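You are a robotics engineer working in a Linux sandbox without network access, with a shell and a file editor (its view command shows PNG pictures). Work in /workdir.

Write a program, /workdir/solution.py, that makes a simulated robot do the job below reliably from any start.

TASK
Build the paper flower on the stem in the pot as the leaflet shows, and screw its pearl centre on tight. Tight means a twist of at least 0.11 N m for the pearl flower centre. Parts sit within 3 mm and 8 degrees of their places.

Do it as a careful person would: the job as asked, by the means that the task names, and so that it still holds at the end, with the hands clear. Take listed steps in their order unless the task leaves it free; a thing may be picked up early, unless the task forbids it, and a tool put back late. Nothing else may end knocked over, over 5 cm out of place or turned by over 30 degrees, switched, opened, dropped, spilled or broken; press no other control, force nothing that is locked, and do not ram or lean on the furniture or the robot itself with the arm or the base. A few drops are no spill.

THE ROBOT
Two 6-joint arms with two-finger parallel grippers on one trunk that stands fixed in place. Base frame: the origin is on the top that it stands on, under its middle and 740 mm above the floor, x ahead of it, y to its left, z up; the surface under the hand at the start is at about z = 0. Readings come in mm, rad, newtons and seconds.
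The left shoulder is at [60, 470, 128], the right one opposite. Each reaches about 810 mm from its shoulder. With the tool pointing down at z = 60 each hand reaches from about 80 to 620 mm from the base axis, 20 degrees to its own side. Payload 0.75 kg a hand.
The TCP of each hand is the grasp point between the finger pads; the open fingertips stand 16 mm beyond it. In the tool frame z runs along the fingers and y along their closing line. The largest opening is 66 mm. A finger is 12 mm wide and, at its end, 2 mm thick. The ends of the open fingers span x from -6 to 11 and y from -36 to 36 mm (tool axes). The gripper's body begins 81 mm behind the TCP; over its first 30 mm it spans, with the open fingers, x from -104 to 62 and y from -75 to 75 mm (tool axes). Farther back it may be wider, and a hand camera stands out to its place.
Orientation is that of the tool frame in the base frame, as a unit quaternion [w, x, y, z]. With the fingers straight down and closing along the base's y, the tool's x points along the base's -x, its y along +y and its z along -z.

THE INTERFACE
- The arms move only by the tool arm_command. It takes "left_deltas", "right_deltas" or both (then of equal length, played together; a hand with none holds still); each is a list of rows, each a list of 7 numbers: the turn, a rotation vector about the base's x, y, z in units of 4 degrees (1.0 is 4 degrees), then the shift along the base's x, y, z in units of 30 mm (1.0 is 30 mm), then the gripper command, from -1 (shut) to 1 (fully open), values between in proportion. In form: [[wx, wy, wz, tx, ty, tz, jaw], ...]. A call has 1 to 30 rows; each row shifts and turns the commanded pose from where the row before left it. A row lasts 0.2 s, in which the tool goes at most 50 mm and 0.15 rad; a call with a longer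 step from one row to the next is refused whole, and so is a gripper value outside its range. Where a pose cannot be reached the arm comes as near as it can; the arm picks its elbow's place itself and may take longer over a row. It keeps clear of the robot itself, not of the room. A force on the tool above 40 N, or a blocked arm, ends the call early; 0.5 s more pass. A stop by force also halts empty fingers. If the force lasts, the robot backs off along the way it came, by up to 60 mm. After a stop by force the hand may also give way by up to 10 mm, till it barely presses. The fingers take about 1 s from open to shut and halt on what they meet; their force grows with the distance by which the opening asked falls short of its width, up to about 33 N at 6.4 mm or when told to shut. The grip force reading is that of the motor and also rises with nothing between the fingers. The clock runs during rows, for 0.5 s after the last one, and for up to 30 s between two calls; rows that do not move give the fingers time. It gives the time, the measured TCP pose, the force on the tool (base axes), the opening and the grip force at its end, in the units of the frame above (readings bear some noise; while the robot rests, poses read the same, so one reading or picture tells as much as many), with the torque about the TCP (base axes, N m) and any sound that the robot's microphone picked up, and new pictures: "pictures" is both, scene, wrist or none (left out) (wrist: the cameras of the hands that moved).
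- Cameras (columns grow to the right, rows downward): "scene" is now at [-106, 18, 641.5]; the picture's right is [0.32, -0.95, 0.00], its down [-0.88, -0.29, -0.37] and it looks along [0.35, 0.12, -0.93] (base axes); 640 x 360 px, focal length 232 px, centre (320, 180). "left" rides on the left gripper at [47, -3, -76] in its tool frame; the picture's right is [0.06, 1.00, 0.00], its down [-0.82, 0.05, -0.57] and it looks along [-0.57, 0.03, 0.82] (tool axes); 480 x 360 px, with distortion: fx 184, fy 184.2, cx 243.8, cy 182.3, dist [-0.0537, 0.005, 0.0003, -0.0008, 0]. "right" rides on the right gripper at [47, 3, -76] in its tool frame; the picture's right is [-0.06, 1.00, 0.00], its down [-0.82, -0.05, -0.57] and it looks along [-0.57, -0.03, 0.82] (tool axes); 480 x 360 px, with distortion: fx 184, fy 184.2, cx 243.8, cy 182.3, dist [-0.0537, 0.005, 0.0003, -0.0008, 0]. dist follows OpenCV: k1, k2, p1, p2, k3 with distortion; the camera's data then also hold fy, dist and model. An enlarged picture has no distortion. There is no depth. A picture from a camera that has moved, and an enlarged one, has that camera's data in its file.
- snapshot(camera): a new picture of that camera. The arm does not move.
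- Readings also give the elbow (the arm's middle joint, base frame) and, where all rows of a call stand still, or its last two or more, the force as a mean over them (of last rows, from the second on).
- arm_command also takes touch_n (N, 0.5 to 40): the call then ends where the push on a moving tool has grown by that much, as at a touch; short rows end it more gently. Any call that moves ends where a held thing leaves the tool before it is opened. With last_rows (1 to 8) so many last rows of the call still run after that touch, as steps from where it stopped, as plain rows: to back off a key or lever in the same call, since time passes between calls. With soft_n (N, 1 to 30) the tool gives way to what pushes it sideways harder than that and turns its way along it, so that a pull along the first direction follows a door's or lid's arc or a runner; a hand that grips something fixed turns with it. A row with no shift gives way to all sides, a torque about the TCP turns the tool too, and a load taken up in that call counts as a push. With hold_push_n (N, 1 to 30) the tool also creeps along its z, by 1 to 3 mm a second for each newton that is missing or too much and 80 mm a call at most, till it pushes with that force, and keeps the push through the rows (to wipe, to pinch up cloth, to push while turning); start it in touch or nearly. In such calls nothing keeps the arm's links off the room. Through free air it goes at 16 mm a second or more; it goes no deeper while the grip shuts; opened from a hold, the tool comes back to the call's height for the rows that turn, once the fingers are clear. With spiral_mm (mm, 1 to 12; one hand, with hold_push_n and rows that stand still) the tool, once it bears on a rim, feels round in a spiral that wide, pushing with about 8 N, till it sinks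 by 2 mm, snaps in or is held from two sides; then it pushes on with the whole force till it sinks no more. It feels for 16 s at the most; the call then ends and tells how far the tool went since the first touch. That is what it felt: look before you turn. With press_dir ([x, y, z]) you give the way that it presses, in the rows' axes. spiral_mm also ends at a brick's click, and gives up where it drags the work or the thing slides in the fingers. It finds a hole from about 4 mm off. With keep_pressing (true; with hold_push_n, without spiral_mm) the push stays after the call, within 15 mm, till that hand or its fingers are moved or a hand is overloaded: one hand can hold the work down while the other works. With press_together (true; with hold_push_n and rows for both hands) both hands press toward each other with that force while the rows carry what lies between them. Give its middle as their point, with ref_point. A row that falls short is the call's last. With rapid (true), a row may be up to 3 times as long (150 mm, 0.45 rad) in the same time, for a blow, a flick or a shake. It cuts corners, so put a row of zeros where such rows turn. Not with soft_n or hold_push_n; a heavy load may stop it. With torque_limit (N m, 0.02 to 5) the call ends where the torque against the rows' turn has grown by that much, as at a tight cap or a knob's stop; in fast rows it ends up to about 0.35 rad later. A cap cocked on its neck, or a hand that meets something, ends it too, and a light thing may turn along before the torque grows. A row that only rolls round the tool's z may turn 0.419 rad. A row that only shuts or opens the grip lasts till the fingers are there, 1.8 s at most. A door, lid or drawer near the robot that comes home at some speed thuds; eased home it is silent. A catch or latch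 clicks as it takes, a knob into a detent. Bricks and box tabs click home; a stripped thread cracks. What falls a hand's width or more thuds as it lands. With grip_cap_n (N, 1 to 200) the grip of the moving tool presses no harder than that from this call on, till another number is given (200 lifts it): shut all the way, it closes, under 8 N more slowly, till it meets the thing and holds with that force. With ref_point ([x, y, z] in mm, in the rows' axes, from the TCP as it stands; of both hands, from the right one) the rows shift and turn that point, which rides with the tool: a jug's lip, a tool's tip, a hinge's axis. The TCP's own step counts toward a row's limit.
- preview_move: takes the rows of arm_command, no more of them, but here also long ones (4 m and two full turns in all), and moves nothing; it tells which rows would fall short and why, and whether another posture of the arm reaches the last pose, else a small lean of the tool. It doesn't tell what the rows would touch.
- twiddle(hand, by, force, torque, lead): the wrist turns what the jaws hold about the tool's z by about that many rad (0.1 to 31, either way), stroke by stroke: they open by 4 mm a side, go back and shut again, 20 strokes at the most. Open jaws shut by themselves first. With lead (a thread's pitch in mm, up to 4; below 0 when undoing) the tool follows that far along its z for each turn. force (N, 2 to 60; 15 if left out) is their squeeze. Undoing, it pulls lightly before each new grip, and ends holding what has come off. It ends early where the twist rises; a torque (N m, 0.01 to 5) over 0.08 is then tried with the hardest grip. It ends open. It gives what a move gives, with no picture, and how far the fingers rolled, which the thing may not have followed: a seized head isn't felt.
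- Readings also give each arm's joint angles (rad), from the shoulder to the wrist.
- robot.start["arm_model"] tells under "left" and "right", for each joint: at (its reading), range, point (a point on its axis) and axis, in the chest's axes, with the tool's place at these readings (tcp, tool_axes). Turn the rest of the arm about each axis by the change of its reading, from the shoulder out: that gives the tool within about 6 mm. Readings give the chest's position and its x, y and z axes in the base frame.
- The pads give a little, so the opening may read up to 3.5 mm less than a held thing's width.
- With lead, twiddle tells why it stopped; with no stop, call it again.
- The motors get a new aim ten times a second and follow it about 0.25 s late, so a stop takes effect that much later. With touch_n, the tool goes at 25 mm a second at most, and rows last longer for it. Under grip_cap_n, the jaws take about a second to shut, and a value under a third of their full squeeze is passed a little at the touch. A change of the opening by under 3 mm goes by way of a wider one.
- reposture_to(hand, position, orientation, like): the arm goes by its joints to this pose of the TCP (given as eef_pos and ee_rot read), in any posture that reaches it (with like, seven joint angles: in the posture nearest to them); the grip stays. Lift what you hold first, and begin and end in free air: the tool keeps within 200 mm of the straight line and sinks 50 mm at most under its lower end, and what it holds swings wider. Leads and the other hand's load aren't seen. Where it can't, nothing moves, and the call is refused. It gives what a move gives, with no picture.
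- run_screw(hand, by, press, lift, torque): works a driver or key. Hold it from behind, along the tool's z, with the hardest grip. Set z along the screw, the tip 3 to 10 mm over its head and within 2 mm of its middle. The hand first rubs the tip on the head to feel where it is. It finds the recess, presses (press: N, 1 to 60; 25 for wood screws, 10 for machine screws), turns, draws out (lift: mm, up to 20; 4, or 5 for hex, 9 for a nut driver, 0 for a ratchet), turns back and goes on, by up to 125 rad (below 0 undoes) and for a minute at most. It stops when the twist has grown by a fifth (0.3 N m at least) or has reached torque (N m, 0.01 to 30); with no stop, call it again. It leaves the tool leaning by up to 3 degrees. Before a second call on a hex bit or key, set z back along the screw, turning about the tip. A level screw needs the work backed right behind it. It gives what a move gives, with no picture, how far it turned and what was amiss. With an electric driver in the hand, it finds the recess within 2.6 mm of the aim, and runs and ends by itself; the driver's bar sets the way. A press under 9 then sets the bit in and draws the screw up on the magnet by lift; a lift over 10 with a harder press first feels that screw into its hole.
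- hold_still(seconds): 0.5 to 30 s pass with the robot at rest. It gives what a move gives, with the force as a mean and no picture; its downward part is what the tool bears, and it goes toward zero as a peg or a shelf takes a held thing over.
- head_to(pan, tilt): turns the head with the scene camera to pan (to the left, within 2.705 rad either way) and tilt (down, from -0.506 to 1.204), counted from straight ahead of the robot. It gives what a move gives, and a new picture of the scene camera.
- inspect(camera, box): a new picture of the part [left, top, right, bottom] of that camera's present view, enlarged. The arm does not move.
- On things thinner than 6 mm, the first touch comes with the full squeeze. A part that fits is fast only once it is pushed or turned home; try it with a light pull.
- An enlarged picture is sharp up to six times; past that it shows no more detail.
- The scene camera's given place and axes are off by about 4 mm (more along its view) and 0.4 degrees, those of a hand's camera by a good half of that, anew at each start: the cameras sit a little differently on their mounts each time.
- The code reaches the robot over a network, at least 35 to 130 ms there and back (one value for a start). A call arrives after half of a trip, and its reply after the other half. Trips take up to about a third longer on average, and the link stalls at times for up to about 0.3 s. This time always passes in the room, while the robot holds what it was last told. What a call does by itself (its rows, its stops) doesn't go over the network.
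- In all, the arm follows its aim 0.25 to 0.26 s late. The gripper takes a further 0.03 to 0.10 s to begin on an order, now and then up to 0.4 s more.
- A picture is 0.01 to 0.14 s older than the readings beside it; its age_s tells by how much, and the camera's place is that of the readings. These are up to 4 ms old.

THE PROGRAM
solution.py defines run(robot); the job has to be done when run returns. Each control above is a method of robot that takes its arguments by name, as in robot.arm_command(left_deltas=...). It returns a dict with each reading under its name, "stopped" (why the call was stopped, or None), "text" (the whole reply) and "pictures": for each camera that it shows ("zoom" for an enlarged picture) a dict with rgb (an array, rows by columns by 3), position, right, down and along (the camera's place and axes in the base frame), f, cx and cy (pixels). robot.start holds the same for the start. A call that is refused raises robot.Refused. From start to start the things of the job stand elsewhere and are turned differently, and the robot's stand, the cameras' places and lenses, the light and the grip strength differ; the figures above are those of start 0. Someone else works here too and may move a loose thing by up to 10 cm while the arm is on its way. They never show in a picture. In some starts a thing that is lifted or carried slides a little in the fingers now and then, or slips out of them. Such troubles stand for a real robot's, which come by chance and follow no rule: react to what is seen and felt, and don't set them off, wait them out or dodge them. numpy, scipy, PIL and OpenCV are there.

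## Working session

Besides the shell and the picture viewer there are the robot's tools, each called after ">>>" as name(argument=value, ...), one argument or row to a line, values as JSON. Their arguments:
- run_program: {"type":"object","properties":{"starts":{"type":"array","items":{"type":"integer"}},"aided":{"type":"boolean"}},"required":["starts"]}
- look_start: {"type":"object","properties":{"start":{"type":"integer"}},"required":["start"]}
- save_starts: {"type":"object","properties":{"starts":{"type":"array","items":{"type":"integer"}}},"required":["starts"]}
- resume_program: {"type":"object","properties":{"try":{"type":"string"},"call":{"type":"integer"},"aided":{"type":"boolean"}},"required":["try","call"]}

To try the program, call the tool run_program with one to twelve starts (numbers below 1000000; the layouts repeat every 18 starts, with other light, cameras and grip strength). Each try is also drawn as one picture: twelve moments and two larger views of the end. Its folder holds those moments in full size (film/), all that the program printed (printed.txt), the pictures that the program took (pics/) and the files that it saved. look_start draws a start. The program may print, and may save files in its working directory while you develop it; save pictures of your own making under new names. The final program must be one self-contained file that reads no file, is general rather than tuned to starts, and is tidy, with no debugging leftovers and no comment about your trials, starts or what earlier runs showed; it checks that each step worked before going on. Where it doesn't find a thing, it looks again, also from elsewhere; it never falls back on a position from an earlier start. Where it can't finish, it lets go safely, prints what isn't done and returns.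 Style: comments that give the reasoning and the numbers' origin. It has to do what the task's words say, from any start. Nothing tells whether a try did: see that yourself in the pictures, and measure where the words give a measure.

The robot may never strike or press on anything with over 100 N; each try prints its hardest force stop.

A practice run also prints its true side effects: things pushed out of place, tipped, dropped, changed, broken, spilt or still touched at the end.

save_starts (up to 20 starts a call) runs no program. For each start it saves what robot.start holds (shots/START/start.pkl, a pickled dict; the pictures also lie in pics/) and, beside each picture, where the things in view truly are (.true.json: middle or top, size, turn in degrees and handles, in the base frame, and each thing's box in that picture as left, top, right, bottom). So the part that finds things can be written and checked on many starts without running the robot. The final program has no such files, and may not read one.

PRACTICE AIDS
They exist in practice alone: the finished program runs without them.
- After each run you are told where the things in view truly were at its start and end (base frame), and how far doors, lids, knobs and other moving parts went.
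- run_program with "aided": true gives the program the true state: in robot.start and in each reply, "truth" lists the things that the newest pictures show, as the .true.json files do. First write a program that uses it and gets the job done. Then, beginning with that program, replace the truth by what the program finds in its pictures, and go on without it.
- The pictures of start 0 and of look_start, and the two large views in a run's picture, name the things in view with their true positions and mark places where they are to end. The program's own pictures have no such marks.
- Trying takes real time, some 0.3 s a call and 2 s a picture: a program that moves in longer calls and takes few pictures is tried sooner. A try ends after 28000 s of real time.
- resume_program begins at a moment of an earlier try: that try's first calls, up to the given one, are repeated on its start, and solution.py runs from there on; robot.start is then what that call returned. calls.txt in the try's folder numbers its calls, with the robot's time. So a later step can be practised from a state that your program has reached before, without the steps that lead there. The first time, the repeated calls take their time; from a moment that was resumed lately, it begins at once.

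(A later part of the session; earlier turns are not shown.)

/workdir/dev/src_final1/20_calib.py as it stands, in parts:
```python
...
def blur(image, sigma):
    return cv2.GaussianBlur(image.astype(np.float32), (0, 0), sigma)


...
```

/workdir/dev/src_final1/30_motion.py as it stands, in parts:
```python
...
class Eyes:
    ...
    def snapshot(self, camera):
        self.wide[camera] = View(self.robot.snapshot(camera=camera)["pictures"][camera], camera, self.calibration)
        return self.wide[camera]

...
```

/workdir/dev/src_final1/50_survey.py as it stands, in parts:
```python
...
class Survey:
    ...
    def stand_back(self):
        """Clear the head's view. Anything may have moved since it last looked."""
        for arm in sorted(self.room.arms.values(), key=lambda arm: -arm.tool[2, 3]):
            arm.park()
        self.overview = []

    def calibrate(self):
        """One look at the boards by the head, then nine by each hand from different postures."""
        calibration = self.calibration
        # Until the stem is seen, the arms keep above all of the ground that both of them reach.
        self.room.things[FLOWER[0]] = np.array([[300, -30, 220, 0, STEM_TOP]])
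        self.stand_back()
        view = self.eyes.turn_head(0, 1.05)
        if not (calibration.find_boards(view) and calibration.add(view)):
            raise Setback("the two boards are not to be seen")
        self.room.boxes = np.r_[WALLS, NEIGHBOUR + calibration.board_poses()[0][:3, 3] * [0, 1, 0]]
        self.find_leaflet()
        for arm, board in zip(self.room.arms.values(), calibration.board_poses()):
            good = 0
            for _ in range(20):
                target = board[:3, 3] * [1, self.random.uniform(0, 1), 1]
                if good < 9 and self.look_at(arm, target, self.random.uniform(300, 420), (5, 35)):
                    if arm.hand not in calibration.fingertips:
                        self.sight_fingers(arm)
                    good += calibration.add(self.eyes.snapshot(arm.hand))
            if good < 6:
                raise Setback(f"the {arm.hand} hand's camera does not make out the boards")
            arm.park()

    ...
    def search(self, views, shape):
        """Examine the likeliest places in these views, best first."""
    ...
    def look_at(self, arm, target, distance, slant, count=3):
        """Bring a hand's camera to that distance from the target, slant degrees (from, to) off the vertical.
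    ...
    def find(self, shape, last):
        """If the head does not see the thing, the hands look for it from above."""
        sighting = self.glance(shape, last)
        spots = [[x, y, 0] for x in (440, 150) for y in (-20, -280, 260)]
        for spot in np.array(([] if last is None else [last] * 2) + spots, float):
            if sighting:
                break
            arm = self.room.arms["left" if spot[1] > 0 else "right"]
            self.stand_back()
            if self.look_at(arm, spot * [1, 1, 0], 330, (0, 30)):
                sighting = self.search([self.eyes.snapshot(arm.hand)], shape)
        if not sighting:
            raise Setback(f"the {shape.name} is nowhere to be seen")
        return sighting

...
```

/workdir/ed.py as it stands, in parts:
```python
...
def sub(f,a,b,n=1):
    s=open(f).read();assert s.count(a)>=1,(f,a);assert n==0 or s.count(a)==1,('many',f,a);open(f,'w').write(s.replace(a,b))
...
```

View /workdir/m_sb.png

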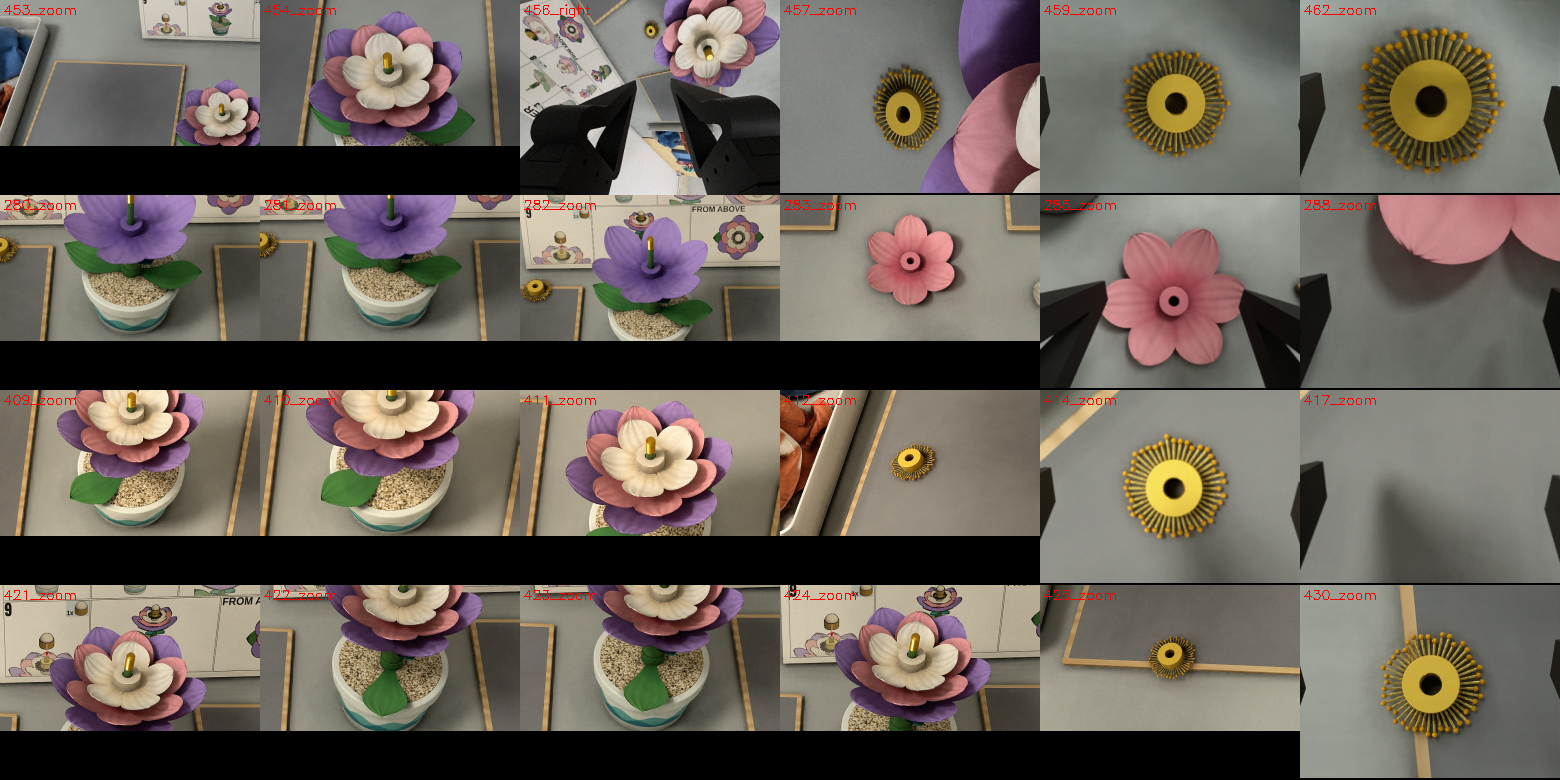

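```bash
cd /workdir && cat > e_.py <<'EOF'
from ed import *
f='src/50_survey.py'
sub(f,'''            self.stand_back()
            if self.look_at(arm, spot * [1, 1, 0], 330, (0, 30)):
                sighting = self.search([self.eyes.snapshot(arm.hand)], shape)
''','''            if self.look_at(arm, spot * [1, 1, 0], 330, (0, 30)):
                sighting = self.search([self.eyes.snapshot(arm.hand)], shape)
            self.stand_back()
''')
EOF
./py e_.py; cat src/10_geom.py src/20_calib.py
```

```text
import itertools
from collections import namedtuple
from functools import cached_property

import cv2
import numpy as np
from scipy.interpolate import CubicSpline
from scipy.spatial.transform import Rotation

# ------------------------------------------------------------------------------------------------
# Geometry. Millimetres and radians; a pose is a 4 x 4 matrix, and most helpers take stacks of them.
# ------------------------------------------------------------------------------------------------

DEG = np.pi / 180
UP = np.array([0.0, 0.0, 1.0])
norm = np.linalg.norm


def unit(v):
    return v / (norm(v, axis=-1, keepdims=True) + 1e-12)


def wrap(angle, period=2 * np.pi):
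    return (angle + period / 2) % period - period / 2


def turn(axis, angle):
    """Turn about the x, y or z axis (0, 1, 2)."""
    angle = np.asarray(angle, float)
    pose = np.zeros(angle.shape + (4, 4))
    i, j = (axis + 1) % 3, (axis + 2) % 3
    pose[..., axis, axis] = pose[..., 3, 3] = 1
    pose[..., i, i] = pose[..., j, j] = np.cos(angle)
    pose[..., j, i] = np.sin(angle)
    pose[..., i, j] = -pose[..., j, i]
    return pose


def shift(x=0.0, y=0.0, z=0.0):
    offset = np.stack(np.broadcast_arrays(x, y, z), -1)
    pose = np.tile(np.eye(4), offset.shape[:-1] + (1, 1))
    pose[..., :3, 3] = offset
    return pose


def motion(six):
    """Pose from a rotation vector and a shift."""
    pose = np.eye(4)
    pose[:3, :3] = cv2.Rodrigues(np.array(six[:3], float))[0]
    pose[:3, 3] = six[3:]
    return pose


def rotvec(pose):
    return Rotation.from_matrix(pose[..., :3, :3]).as_rotvec()


def inverse(pose):
    return np.linalg.inv(pose)


def apply(pose, points):
    points = np.asarray(points, float)
    if points.ndim == 1:
        return pose[..., :3, :3] @ points + pose[..., :3, 3]
    return points @ np.swapaxes(pose[..., :3, :3], -1, -2) + pose[..., None, :3, 3]


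def between(a, b, share):
    """The pose that share of the way from a to b, on a straight line."""
    pose = a @ motion([*rotvec(inverse(a) @ b) * share, 0, 0, 0])
    pose[:3, 3] += (b - a)[:3, 3] * share
    return pose


def tilt_of(pose):
    return np.arccos(np.clip(pose[..., 2, 2], -1, 1))


def yaw_of(pose):
    """Turn about the vertical that is left when the pose is stood upright the shortest way."""
    return np.arctan2(pose[1, 0] - pose[0, 1], pose[0, 0] + pose[1, 1])


def circle(radius, z, count):
    angle = np.arange(count) * 2 * np.pi / count
    return np.c_[radius * np.cos(angle), radius * np.sin(angle), np.full(count, float(z))]


class Chain:
    """One arm as robot.start["arm_model"] gives it: a turret, two links and a ball wrist."""

    JOINTS = [0, 1, 3, 4, 5, 6]  # the third of the seven readings is a fixed dummy

    def __init__(self, start, hand):
        model = start["arm_model"][hand]
        points = np.array(model["point"])
        upper = points[3] - points[1]
        self.limits = np.array(model["range"])[self.JOINTS]
        self.sense = model["axis"][0][2]  # the arms mirror each other
        self.shoulder = points[1] + np.round(start["chest position"])
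        self.upper, self.fore = norm(upper), norm(points[5] - points[3])
        self.hand = norm(model["tcp"] - points[5])
        self.crank = np.arctan2(np.cross(model["axis"][1], UP) @ upper, upper[2]) - model["at"][1]

    def links(self, q):
        """Elbow point, wrist point and tool pose."""
        q = np.moveaxis(np.asarray(q, float), -1, 0)
        turret = turn(2, self.sense * q[0])
        elbow = self.shoulder + (turret @ turn(1, q[1] + self.crank))[..., :3, 2] * self.upper
        fore = turret @ turn(1, q[1] + q[2])
        wrist = elbow + fore[..., :3, 2] * self.fore
        tool = fore @ turn(2, self.sense * q[3]) @ turn(1, q[4]) @ turn(2, self.sense * q[5])
        tool[..., :3, 3] = wrist + tool[..., :3, 2] * self.hand
        return elbow, wrist, tool

    def corner(self, q):
        """The upper arm is cranked: its corner sticks out 60 mm behind the elbow."""
        pose = turn(2, self.sense * q[..., 0]) @ turn(1, q[..., 1])
        return self.shoulder + pose[..., :3, 2] * self.upper * np.cos(self.crank)

    def forward(self, q):
        return self.links(q)[2]

    def solve(self, tool):
        """Joint angles with the elbow up and the wrist bent forward. Out of reach, the elbow comes out straight."""
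        reach = tool[..., :3, 3] - tool[..., :3, 2] * self.hand - self.shoulder
        heading = np.arctan2(reach[..., 1], reach[..., 0])
        cosine = ((reach ** 2).sum(-1) - self.upper ** 2 - self.fore ** 2) / (2 * self.upper * self.fore)
        bend = np.arccos(np.clip(cosine, -1, 1))
        lean = (np.arctan2(norm(reach[..., :2], axis=-1), reach[..., 2])
                - np.arctan2(self.fore * np.sin(bend), self.upper + self.fore * np.cos(bend)))
        rest = turn(1, -lean - bend) @ turn(2, -heading) @ tool
        return np.stack([self.sense * heading, lean - self.crank, bend + self.crank,
                         self.sense * np.arctan2(rest[..., 1, 2], rest[..., 0, 2]), tilt_of(rest),
                         self.sense * np.arctan2(rest[..., 2, 1], -rest[..., 2, 0])], -1)

    def levers(self, q):
        """How far the weight hangs out beyond the shoulder and the elbow, in metres."""
        elbow, wrist, tool = self.links(q)
        out = turn(2, self.sense * np.asarray(q)[..., 0])[..., :3, 0]
        hand = (wrist + tool[..., :3, 3]) / 2
        fore = ((wrist + hand) / 2 - elbow) * out
        return np.stack([((elbow - self.shoulder) * out + 0.6 * fore).sum(-1), fore.sum(-1)], -1) / 1000

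    def wrist_levers(self, q):
        """How fast the hand's direction sinks with the forearm's roll and with the wrist's bend."""
        q = np.moveaxis(np.asarray(q, float), -1, 0)
        pitch = q[1] + q[2]
        return np.stack([-np.sin(pitch) * np.sin(q[3]) * np.sin(q[4]),
                         np.cos(pitch) * np.sin(q[4]) + np.sin(pitch) * np.cos(q[3]) * np.cos(q[4])], -1)


# ------------------------------------------------------------------------------------------------
# Pictures, and the calibration that turns the motors' readings into true poses
# ------------------------------------------------------------------------------------------------

HANDS = ("left", "right")
BOARD_SIZES = ((290, 300), (290, 260))  # the two work boards, along x and y
BOARD_TOP = 6.0
FINGERTIPS = np.array([0.0, 0.0, 16.0])  # in tool axes
ANY = "any"  # stands for a colour where all that is known is that it differs from its neighbour's
BOARD_BORDER = 5.5  # width of the wooden strip round each board


def read_pose(picture):
    pose = shift(*picture["position"])
    axes = np.array([picture["right"], picture["down"], picture["along"]]).T
    pose[:3, :3] = Rotation.from_matrix(axes).as_matrix()
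    return pose


def read_joints(hand, reply):
    """These are less noisy than the reading of the tool's pose."""
    return np.array(reply[hand + "_joint angles"])[Chain.JOINTS]


def sample(image, pixels):
    """Bilinear samples of an image; zero outside it."""
    flat = np.nan_to_num(pixels.reshape(-1, 2), nan=-9).astype(np.float32)
    rows = -(-len(flat) // 1024) + 1  # cv2.remap takes no very long rows
    values = cv2.remap(image, np.resize(flat, (rows, 1024, 2)), None, cv2.INTER_LINEAR)
    return values.reshape(rows * 1024, -1)[:len(flat)].reshape(pixels.shape[:-1] + image.shape[2:])


def blur(image, sigma):
    return cv2.GaussianBlur(image.astype(np.float32), (0, 0), sigma)


def disc(radius):
    return cv2.getStructuringElement(cv2.MORPH_ELLIPSE, (2 * int(radius) + 1,) * 2)


def robust_fit(misses, x, spread, rounds):
    """Gauss-Newton with Cauchy weights. misses(x) counts in standard deviations; x is expected
    within spread of zero. Gives the best x and its covariance."""
    for _ in range(rounds):
        miss = misses(x)
        slope = np.stack([misses(x + step) - miss for step in np.diag(spread * 1e-4)], 1) * 1e4
        weighted = slope.T / (1 + (miss / 2) ** 2)
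        covariance = inverse(weighted @ slope + np.eye(len(x)))
        x = x - spread * (covariance @ (weighted @ miss + x / spread))
    return x, covariance * np.outer(spread, spread)


class View:
    """A picture with its lens. Its pose follows the calibration as that improves."""

    def __init__(self, picture, camera, calibration):
        self.camera, self.calibration = camera, calibration
        self.rgb = np.asarray(picture["rgb"], np.float32)
        self.size = np.array(self.rgb.shape[1::-1])
        self.f = np.array([picture["f"], picture.get("fy", picture["f"])])
        self.centre = np.array([picture["cx"], picture["cy"]]) - 0.5  # pixel middles are whole numbers here
        self.dist = np.array(picture.get("dist", np.zeros(5)), float)
        self.read = read_pose(picture)
        self.layers = {}
        if camera in HANDS:
            self.q = calibration.chains[camera].solve(self.read @ inverse(calibration.mounts[camera]))
        self.pose = calibration.camera_poses([self])[0]

    @property
    def eye(self):
        return self.pose[:3, 3]

    def to_pixels(self, local):
        """Pixels of points given in the camera's own axes."""
        xy = np.clip(local[..., :2] / np.maximum(local[..., 2:], 1.0), -3, 3)
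        if self.dist.any():
            k1, k2, p1, p2, _ = self.dist
            r2 = (xy ** 2).sum(-1, keepdims=True)
            xy = xy * (1 + k1 * r2 + k2 * r2 ** 2 + 2 * xy @ [[p2], [p1]]) + r2 * [p2, p1]
        return xy * self.f + self.centre

    def project(self, points, pose=None):
        return self.to_pixels(apply(inverse(self.pose if pose is None else pose), points))

    def rays(self, pixels):
        xy = (np.asarray(pixels, float) - self.centre) / self.f
        xy = cv2.undistortPoints(xy.reshape(-1, 1, 2), np.eye(3), self.dist).reshape(xy.shape)
        return unit(xy @ self.pose[:3, :2].T + self.pose[:3, 2])

    def on_level(self, pixels, z):
        rays = self.rays(pixels)
        return self.eye + rays * (z - self.eye[2]) / np.minimum(rays[..., 2:], -1e-3)

    def scale(self, point):
        """Pixels per millimetre at that point."""
        return self.f[0] / max((point - self.eye) @ self.pose[:3, 2], 30.0)

    def inside(self, pixels, margin=0):
        return ((pixels >= margin) & (pixels <= self.size - 1 - margin)).all(-1)

    @cached_property
    def chroma(self):
        """Colour as a complex number: its angle is the hue, its size the saturation."""
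        rgb = blur(self.rgb, 0.8)
        level = rgb.mean(2) + 12
        fading = np.minimum(130 / level, 1)[..., None]  # a cast shows less in the highlights
        red, green, blue = np.moveaxis(rgb / self.calibration.grey(self.camera) ** fading, -1, 0)
        return (red - (green + blue) / 2 + 0.866j * (green - blue)) / level

    @cached_property
    def black(self):
        """Where the robot's own black parts may be."""
        return ((blur(self.rgb.max(2), 0.8) < 55) & (abs(self.chroma) < 0.25)).astype(np.float32)

    def layer(self, colour):
        """From 0 to 1, how much each pixel has of a colour (hue, saturation); for None, its brightness."""
        if colour not in self.layers:
            if colour == ANY:
                layer = blur(np.log(self.rgb + 25), 1.2)
            elif colour is None:
                layer = 1.5 * np.log(self.rgb.mean(2) + 20)
            else:
                along = self.chroma * np.exp(-1j * colour[0] * DEG) / colour[1]
                layer = np.clip(1.6 * (along.real - 1.5 * abs(along.imag)) - 0.45, 0, 1)
                if colour[1] <= 0.1:  # nearly white: the tint tells it in the shade, the brightness in the light
                    layer = 0.6 * layer + self.layer(None)
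            self.layers[colour] = blur(layer, 0.9)
        return self.layers[colour]


class Calibration:
    """The hands truly stand some degrees off their readings. That is well described by a zero error
    of each joint, some sag under weight, the seat of each arm's foot and that of each camera. All are fitted
    together to the wooden borders of the two boards, as seen by all three cameras."""

    # Expected size of: joint zeros, sag of shoulder and elbow per metre of lever, sag of the wrist,
    # the camera's turn and shift on its mount, the turn and shift of the arm's foot.
    ARM = np.r_[np.array([0.6, 0.5, 0.7, 3, 2.5, 3.5, 0.7, 0.8, 0.2]) * DEG,
                [0.25 * DEG] * 3, [2.5] * 3, [0.3 * DEG] * 3, [2.0] * 3]
    SCENE = np.r_[[0.4 * DEG] * 3, 4, 4, 6]
    BOARD = np.r_[2 * DEG, 12, 12]
    SPREAD = np.r_[ARM, ARM, SCENE, BOARD, BOARD]
    SLOTS = {"left": slice(0, 21), "right": slice(21, 42), "scene": slice(42, 48), "boards": slice(48, 54)}

    def __init__(self, start):
        self.chains = {hand: Chain(start, hand) for hand in HANDS}
        self.mounts = {hand: inverse(chain.forward(read_joints(hand, start))) @ read_pose(start["pictures"][hand])
                       for hand, chain in self.chains.items()}
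        self.x = np.zeros(len(self.SPREAD))
        self.covariance = np.diag(self.SPREAD ** 2)
        self.boards = []
        self.sightings = []
        self.fingertips = {}  # the point midway between them, in each hand camera's axes
        self.greys = {camera: [] for camera in start["pictures"]}

    def grey(self, camera):
        """This camera's colour cast, as it shows on the grey boards."""
        return np.median(self.greys[camera] or [np.ones(3)], 0).astype(np.float32)

    def joint_error(self, hand, q, x):
        arm, chain = x[self.SLOTS[hand]], self.chains[hand]
        error = np.zeros(np.shape(q)) + arm[:6]
        error[..., 1:3] += arm[6:8] * chain.levers(q)
        error[..., 3:5] += arm[8] * chain.wrist_levers(q)
        return error

    def foot(self, hand, x):
        place = self.chains[hand].shoulder[:2]
        return shift(*place) @ motion(x[self.SLOTS[hand]][15:]) @ shift(*-place)

    def true_tool(self, hand, q, x=None):
        x = self.x if x is None else x
        return self.foot(hand, x) @ self.chains[hand].forward(q + self.joint_error(hand, q, x))

    def joints_for(self, hand, tool):
        """The readings at which the tool truly has this pose."""
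        q = self.chains[hand].solve(inverse(self.foot(hand, self.x)) @ tool)
        return q - self.joint_error(hand, q - self.x[self.SLOTS[hand]][:6], self.x)

    def mount(self, hand, x=None):
        x = self.x if x is None else x
        return self.mounts[hand] @ motion(x[self.SLOTS[hand]][9:15])

    def camera_poses(self, views, x=None):
        """True poses of some views of one camera."""
        x = self.x if x is None else x
        camera = views[0].camera
        if camera == "scene":
            return np.array([view.read for view in views]) @ motion(x[self.SLOTS[camera]])
        return self.true_tool(camera, np.array([view.q for view in views]), x) @ self.mount(camera, x)

    @staticmethod
    def border(size, along=0.0, inset=BOARD_BORDER / 2):
        """Points round a board's top face, in the board's axes."""
        corners = np.array([[1, 1, 0], [-1, 1, 0], [-1, -1, 0], [1, -1, 0]]) * (np.r_[size, 0] / 2 - inset)
        shares = np.linspace(0.04, 0.96, 30)[:, None] + along
        return np.concatenate([a + (b - a) * shares for a, b in zip(corners, np.roll(corners, -1, 0))])

    def board_poses(self, x=None):
        x = self.x if x is None else x
        return [board @ shift(dx, dy) @ turn(2, yaw)
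                for board, (yaw, dx, dy) in zip(self.boards, x[self.SLOTS["boards"]].reshape(2, 3))]

    def floor(self, points, margin=0.0):
        """Height of the bench, or of a board that lies within margin, under each point."""
        return BOARD_TOP * np.any([(abs(apply(inverse(pose), points)[..., :2]) < np.array(size) / 2 + margin).all(-1)
                                   for pose, size in zip(self.board_poses(), BOARD_SIZES)], 0)

    def border_points(self, x, eyes, along=0.0):
        """The middle of the wood as seen from these places: from outside, the side face shows too."""
        inner, outer = (np.concatenate([apply(pose, self.border(size, along, inset))
                                        for pose, size in zip(self.board_poses(x), BOARD_SIZES)])
                        for inset in (BOARD_BORDER, 0))
        side_shows = ((eyes[..., None, :] - outer) * (outer - inner)).sum(-1, keepdims=True) > 0
        return (inner + outer - side_shows * UP * BOARD_TOP) / 2

    @staticmethod
    def woodiness(view):
        """Bright where a narrow strip is yellower than what lies on both sides of it."""
        red, green, blue = np.moveaxis(blur(view.rgb, 0.7), -1, 0)
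        yellow = ((red + green) / 2 - blue) * 140 / np.percentile(green, 70)
        return np.clip(cv2.morphologyEx(yellow.astype(np.float32), cv2.MORPH_TOPHAT, disc(9)), 0, 80)

    def find_boards(self, view):
        """Match each board's outline against a plan of the table (2 mm cells) made from a scene view."""
        grid = np.stack(np.meshgrid(np.arange(0, 660, 2.0), np.arange(-620, 560, 2.0), [BOARD_TOP], indexing="ij"), -1)
        plan = sample(np.minimum(self.woodiness(view), 25), view.project(grid[:, :, 0]))
        plan = blur(plan, 1.5) - blur(plan, 6)
        self.boards = []
        for size in BOARD_SIZES:
            found = []
            for yaw in np.arange(-44, 45) * DEG:
                cells = np.round(apply(turn(2, yaw), self.border(size))[:, :2] / 2).astype(int)
                outline = np.zeros((221, 221), np.float32)
                outline[tuple((cells + 110).T)] = 1 / len(cells)
                _, score, _, (j, i) = cv2.minMaxLoc(cv2.filter2D(plan, -1, outline, borderType=cv2.BORDER_CONSTANT))
                found.append((score, shift(*grid[i, j, 0]) @ turn(2, yaw)))
            score, pose = max(found, key=lambda entry: entry[0])
            if score < 3:
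                return False
            self.boards.append(pose)
            plan[(abs(apply(inverse(pose), grid[:, :, 0])[..., :2]) < np.array(size) / 2 + 6).all(-1)] = 0
        return True

    def pose_covariance(self, view):
        back = inverse(self.camera_poses([view])[0])
        moves = np.array([back @ self.camera_poses([view], self.x + step)[0] for step in np.diag(self.SPREAD * 1e-3)])
        slope = np.c_[rotvec(moves), moves[:, :3, 3]].T / (self.SPREAD * 1e-3)
        return slope @ self.covariance @ slope.T + np.diag([0.1 * DEG] * 3 + [0.5] * 3) ** 2

    def add(self, view):
        """Find the borders in this view and fit everything anew. Tells whether the view was of use."""
        wood = self.woodiness(view)
        pose, covariance = self.camera_poses([view])[0], self.pose_covariance(view)
        points, ahead = self.border_points(self.x, pose[:3, 3]), self.border_points(self.x, pose[:3, 3], 0.005)

        # The best of many likely poses brings each border within reach of the search across it.
        ridges = blur(np.minimum(wood, 30), 2.5) - blur(np.minimum(wood, 30), 8)
        root = np.linalg.cholesky(covariance)
        draws = np.random.default_rng(0).normal(size=(2500, 6))
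        best = np.zeros(6)
        for width in (1.3, 0.4, 0.15):
            tries = best + draws * width
            poses = pose @ np.array([motion(root @ draw) for draw in tries])
            scores = sample(ridges, view.project(points, poses)).sum(1) - 2 * (tries ** 2).sum(1)
            best = tries[scores.argmax()]

        smooth = blur(wood, 1.3)
        robot = cv2.dilate((view.rgb.max(2) < 0.4 * np.percentile(view.rgb, 70)).astype(np.float32), disc(3))
        for reach in (7, 4, 3):
            now = pose @ motion(root @ best)
            pixels = view.project(points, now)
            normals = unit(view.project(ahead, now) - pixels)[:, ::-1] * [1, -1]
            steps = np.arange(-reach, reach + 1.0)
            profiles = sample(smooth, pixels[:, None] + normals[:, None] * steps[:, None])
            offsets, heights = peaks(profiles)
            seen = (heights > 14) & view.inside(pixels, 8) & (sample(robot, pixels) == 0)
            if seen.sum() < 25:
                return False
            targets, normals = (pixels + normals * (offsets - reach)[:, None])[seen], normals[seen]

            def misses(draw):
                return ((view.project(points[seen], pose @ motion(root @ draw)) - targets) * normals).sum(1) / 0.4

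            best, _ = robust_fit(misses, best, np.ones(6), 4)
        if self.sightings and ((abs(misses(best)) < 2).sum() < max(25, 0.6 * seen.sum()) or norm(best) > 7):
            return False
        self.sightings.append((view, seen, targets, normals))
        self.x, self.covariance = robust_fit(self.misses, self.x, self.SPREAD, 8)
        view.pose = self.camera_poses([view])[0]
        spots = view.project(apply(np.array(self.board_poses()), np.r_[circle(60, 0, 40), circle(110, 0, 80)]))
        colours = sample(blur(view.rgb, 1.5), spots[view.inside(spots, 3) & (sample(robot, spots) == 0)])
        self.greys[view.camera] += list(colours / colours.mean(1, keepdims=True))
        return True

    def misses(self, x):
        misses = [np.tile(apply(self.mount(hand, x), point) - FINGERTIPS, 9) / 0.6  # ninefold, as it is no outlier
                  for hand, point in self.fingertips.items()]
        for camera in ("scene",) + HANDS:
            sightings = [sighting for sighting in self.sightings if sighting[0].camera == camera]
            if sightings:
                poses = self.camera_poses([sighting[0] for sighting in sightings], x)
                misses += [((view.project(points[seen], pose) - targets) * normals).sum(1) / 0.4
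                           for (view, seen, targets, normals), pose, points
                           in zip(sightings, poses, self.border_points(x, poses[:, :3, 3]))]
        return np.concatenate(misses)


def peaks(profiles):
    """Place (between samples) and height of each row's maximum; height 0 where that is at an end."""
    index = profiles.argmax(1)
    inner = np.clip(index, 1, profiles.shape[1] - 2)
    before, top, after = (profiles[np.arange(len(profiles)), inner + step] for step in (-1, 0, 1))
    fraction = np.clip((after - before) / np.maximum(2 * (2 * top - before - after), 1e-6), -0.5, 0.5)
    return inner + fraction, np.where(index == inner, top, 0)
```

```bash
cd /workdir && grep -n -i "start \|starts\|trial\|earlier\|run \b\|tried\|practice\|debug" src/*.py | cut -c1-170; grep -n "#\|\"\"\"" src/40_shapes.py src/45_held.py | cut -d: -f3- | cut -c1-160
```

```text
src/00_head.py:11:5. The pearl is run down its thread in strokes, and tightened till its twist is felt, or seen, to be enough (Screwing).
src/00_head.py:13:A step that fails its check raises a Setback. Then everything is looked at anew, and the step is tried again.
src/30_motion.py:228:        start = self.tool
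src/70_screw.py:20:Wrench = namedtuple("Wrench", "grip yaw swing")  # its strokes run from yaw + swing to yaw - swing
src/70_screw.py:113:        """Run the pearl down its six turns of thread, then tighten it with a fresh grip. Gives the last Stop."""
# ------------------------------------------------------------------------------------------------
# The things of the job, and how their poses are read from pictures.
# Sizes and colours (hue in degrees, saturation) were measured in close-up pictures.
# ------------------------------------------------------------------------------------------------
HOLE = 4.53  # radius of the hole in every hub
STEM_FLAT = 2.8  # radius of the stem's flat top, inside its chamfer
FALLEN = 45 * DEG  # a part that tilts by more lies on its side or on its head
# A piece of outline: points, points just ahead of them (anticlockwise round the inside, as the eye
# sees it), the inside's colour (None: brighter than outside), and how true the model is there (mm).
    """The outline of a convex body, given by points of its surface."""
    """Points of a round body, from pairs of radius and height."""
    """Tilts by that angle toward so many sides."""
    """A loose part. Its own z runs up its hole, from the lower face."""
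    radius = height = 12.0  # of the hub, by which it is held
    fold = 1  # it looks the same so many times in a turn
    cell = 1.2  # grain of the coarse search (mm)
        """Its width between the fingers."""
        """Its bulk, for keeping clear of things."""
        """Its pose, so turned, on a level surface through the origin."""
        """Hole and edge of the end that shows."""
    """A hub with leaves or petals. edge: points (outward, sideways, up) along one side of a petal, to its tip."""
        return 2 * (self.span if hold[2, 2] > 0.5 else self.radius)  # upside down, its petals cover the hub
        return self.end_face(eye) + [Line(points, ahead, self.colour, 1.0)]  # petals differ by a millimetre or two
        face = self.end_face(eye)  # it is brighter than the wall, but not than the bench behind it
    """A white dome on a twelve-sided gold band. Its y runs across two of the flats."""
    """A shape against a background that may have any colour, also its own."""
    """A ring whose hub is hidden by what sits on it."""
    """The ends of the two black fingers in tool axes, as their own hand's camera sees them."""
    """The brass end of the stem, down to whatever is stacked round it. The origin is at the foot of the pot."""
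    """Known by its gravel and its stem."""
PARTS = (LEAVES, SLEEVE, CALYX, PURPLE, PINK, WHITE, STAMENS, PEARL)  # the leaflet's steps 2 to 9
    """The same pose without the tilt that a part on the stem cannot have; its upper face is what was seen best."""
    """Slide each of these poses up to reach across a level plan of the view. Best first."""
            for side in (-1, 1):  # a plan is a picture's mirror image, so outward() points inward here
    """For each point of a line, the strongest edge across it: pixels, normals, and which were found."""
    """Refine a pose by the edges in some views. spread: how far it may have to turn about, and shift along,
    the base's axes. The quality is the share of the unhidden outline that lies on an edge."""
    # Each further view may lie a little aside of the first, since the calibration is not perfect.
    """The best fit near any of these poses. A fallen thing is the less likely reading of a picture."""
    """Points of a level grid round which the views show a patch of the shape's colour and size."""
# ------------------------------------------------------------------------------------------------
# A held part, seen down its hole by the hand's own camera
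# ------------------------------------------------------------------------------------------------
    """1 for the pixels inside all of these convex outlines, and margin pixels beyond."""
    """Slide a stencil, drawn for a thing at centre, up to reach (mm) across the view: best score and centre."""
    """Anything may lie behind a held part, so an edge may have either sign. Squaring the gradient,
    as a complex number, keeps its line and drops its sign. Its size levels off at 1."""
    """Find these lines near their pose: the share of them that shows, and the pose's origin there."""
    """The same, trying them so much farther from the eye: their size tells how far off they are."""
    """The upper face tells by its size how far off the part is; the hole's lower edge tells its axis."""
    height = part.height - 0.6  # its edges are chamfered
    margin = -0.2 if part is SLEEVE else 0.3  # the sleeve's far end is faint, and the near edge would outshine it
    lower /= max(sample(hole, view.project(bottom + circle(HOLE, 0, 48) @ face[:3, :3].T)).mean(), 0.35)  # may show
    """Where the stem's foot is, by the brass that shows through the hole. None if too little does."""
    # The flat top counts little: it mirrors the colour of the part above it.
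    return tip - UP * STEM_TOP if score > view.scale(tip) ** 2 else None  # two square millimetres of brass
    """The pearl from close by. Its dome tells where it is; its band, how it leans and is turned."""
    """The centre of a level circle that shows within reach of this one in all views."""
```

```bash
cd /workdir && cat > e_.py <<'EOF'
from ed import *
f='src/20_calib.py'
sub(f,'''        self.x = np.zeros(len(self.SPREAD))
        self.covariance = np.diag(self.SPREAD ** 2)
        self.boards = []
        self.sightings = []
        self.fingertips''','''        self.fingertips''')
sub(f,'''        self.greys = {camera: [] for camera in start["pictures"]}
''','''        self.greys = {camera: [] for camera in start["pictures"]}
        self.reset()

    def reset(self):
        self.x, self.covariance = np.zeros(len(self.SPREAD)), np.diag(self.SPREAD ** 2)
        self.boards, self.sightings = [], []
''')
sub(f,'''        plan = blur(plan, 1.5) - blur(plan, 6)
        self.boards = []
''','''        plan = blur(plan, 1.5) - blur(plan, 6)
''')
f='src/50_survey.py'
sub(f,'''        calibration = self.calibration
        # Until''','''        calibration = self.calibration
        calibration.reset()  # if this is a second attempt, a board may have been moved since the first
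        # Until''')
EOF
./py e_.py; awk 'length>120' src/*.py; cat src/*.py > solution.py && python -m py_compile solution.py && rm -rf dev/src_final2 && cp -r src dev/src_final2; md5sum solution.py; diff -r dev/src_final1 src | grep -c '^[<>]'
```

```text
f526dc30c8277c6ea40a3e5de9ea5f1f  solution.py
37
```

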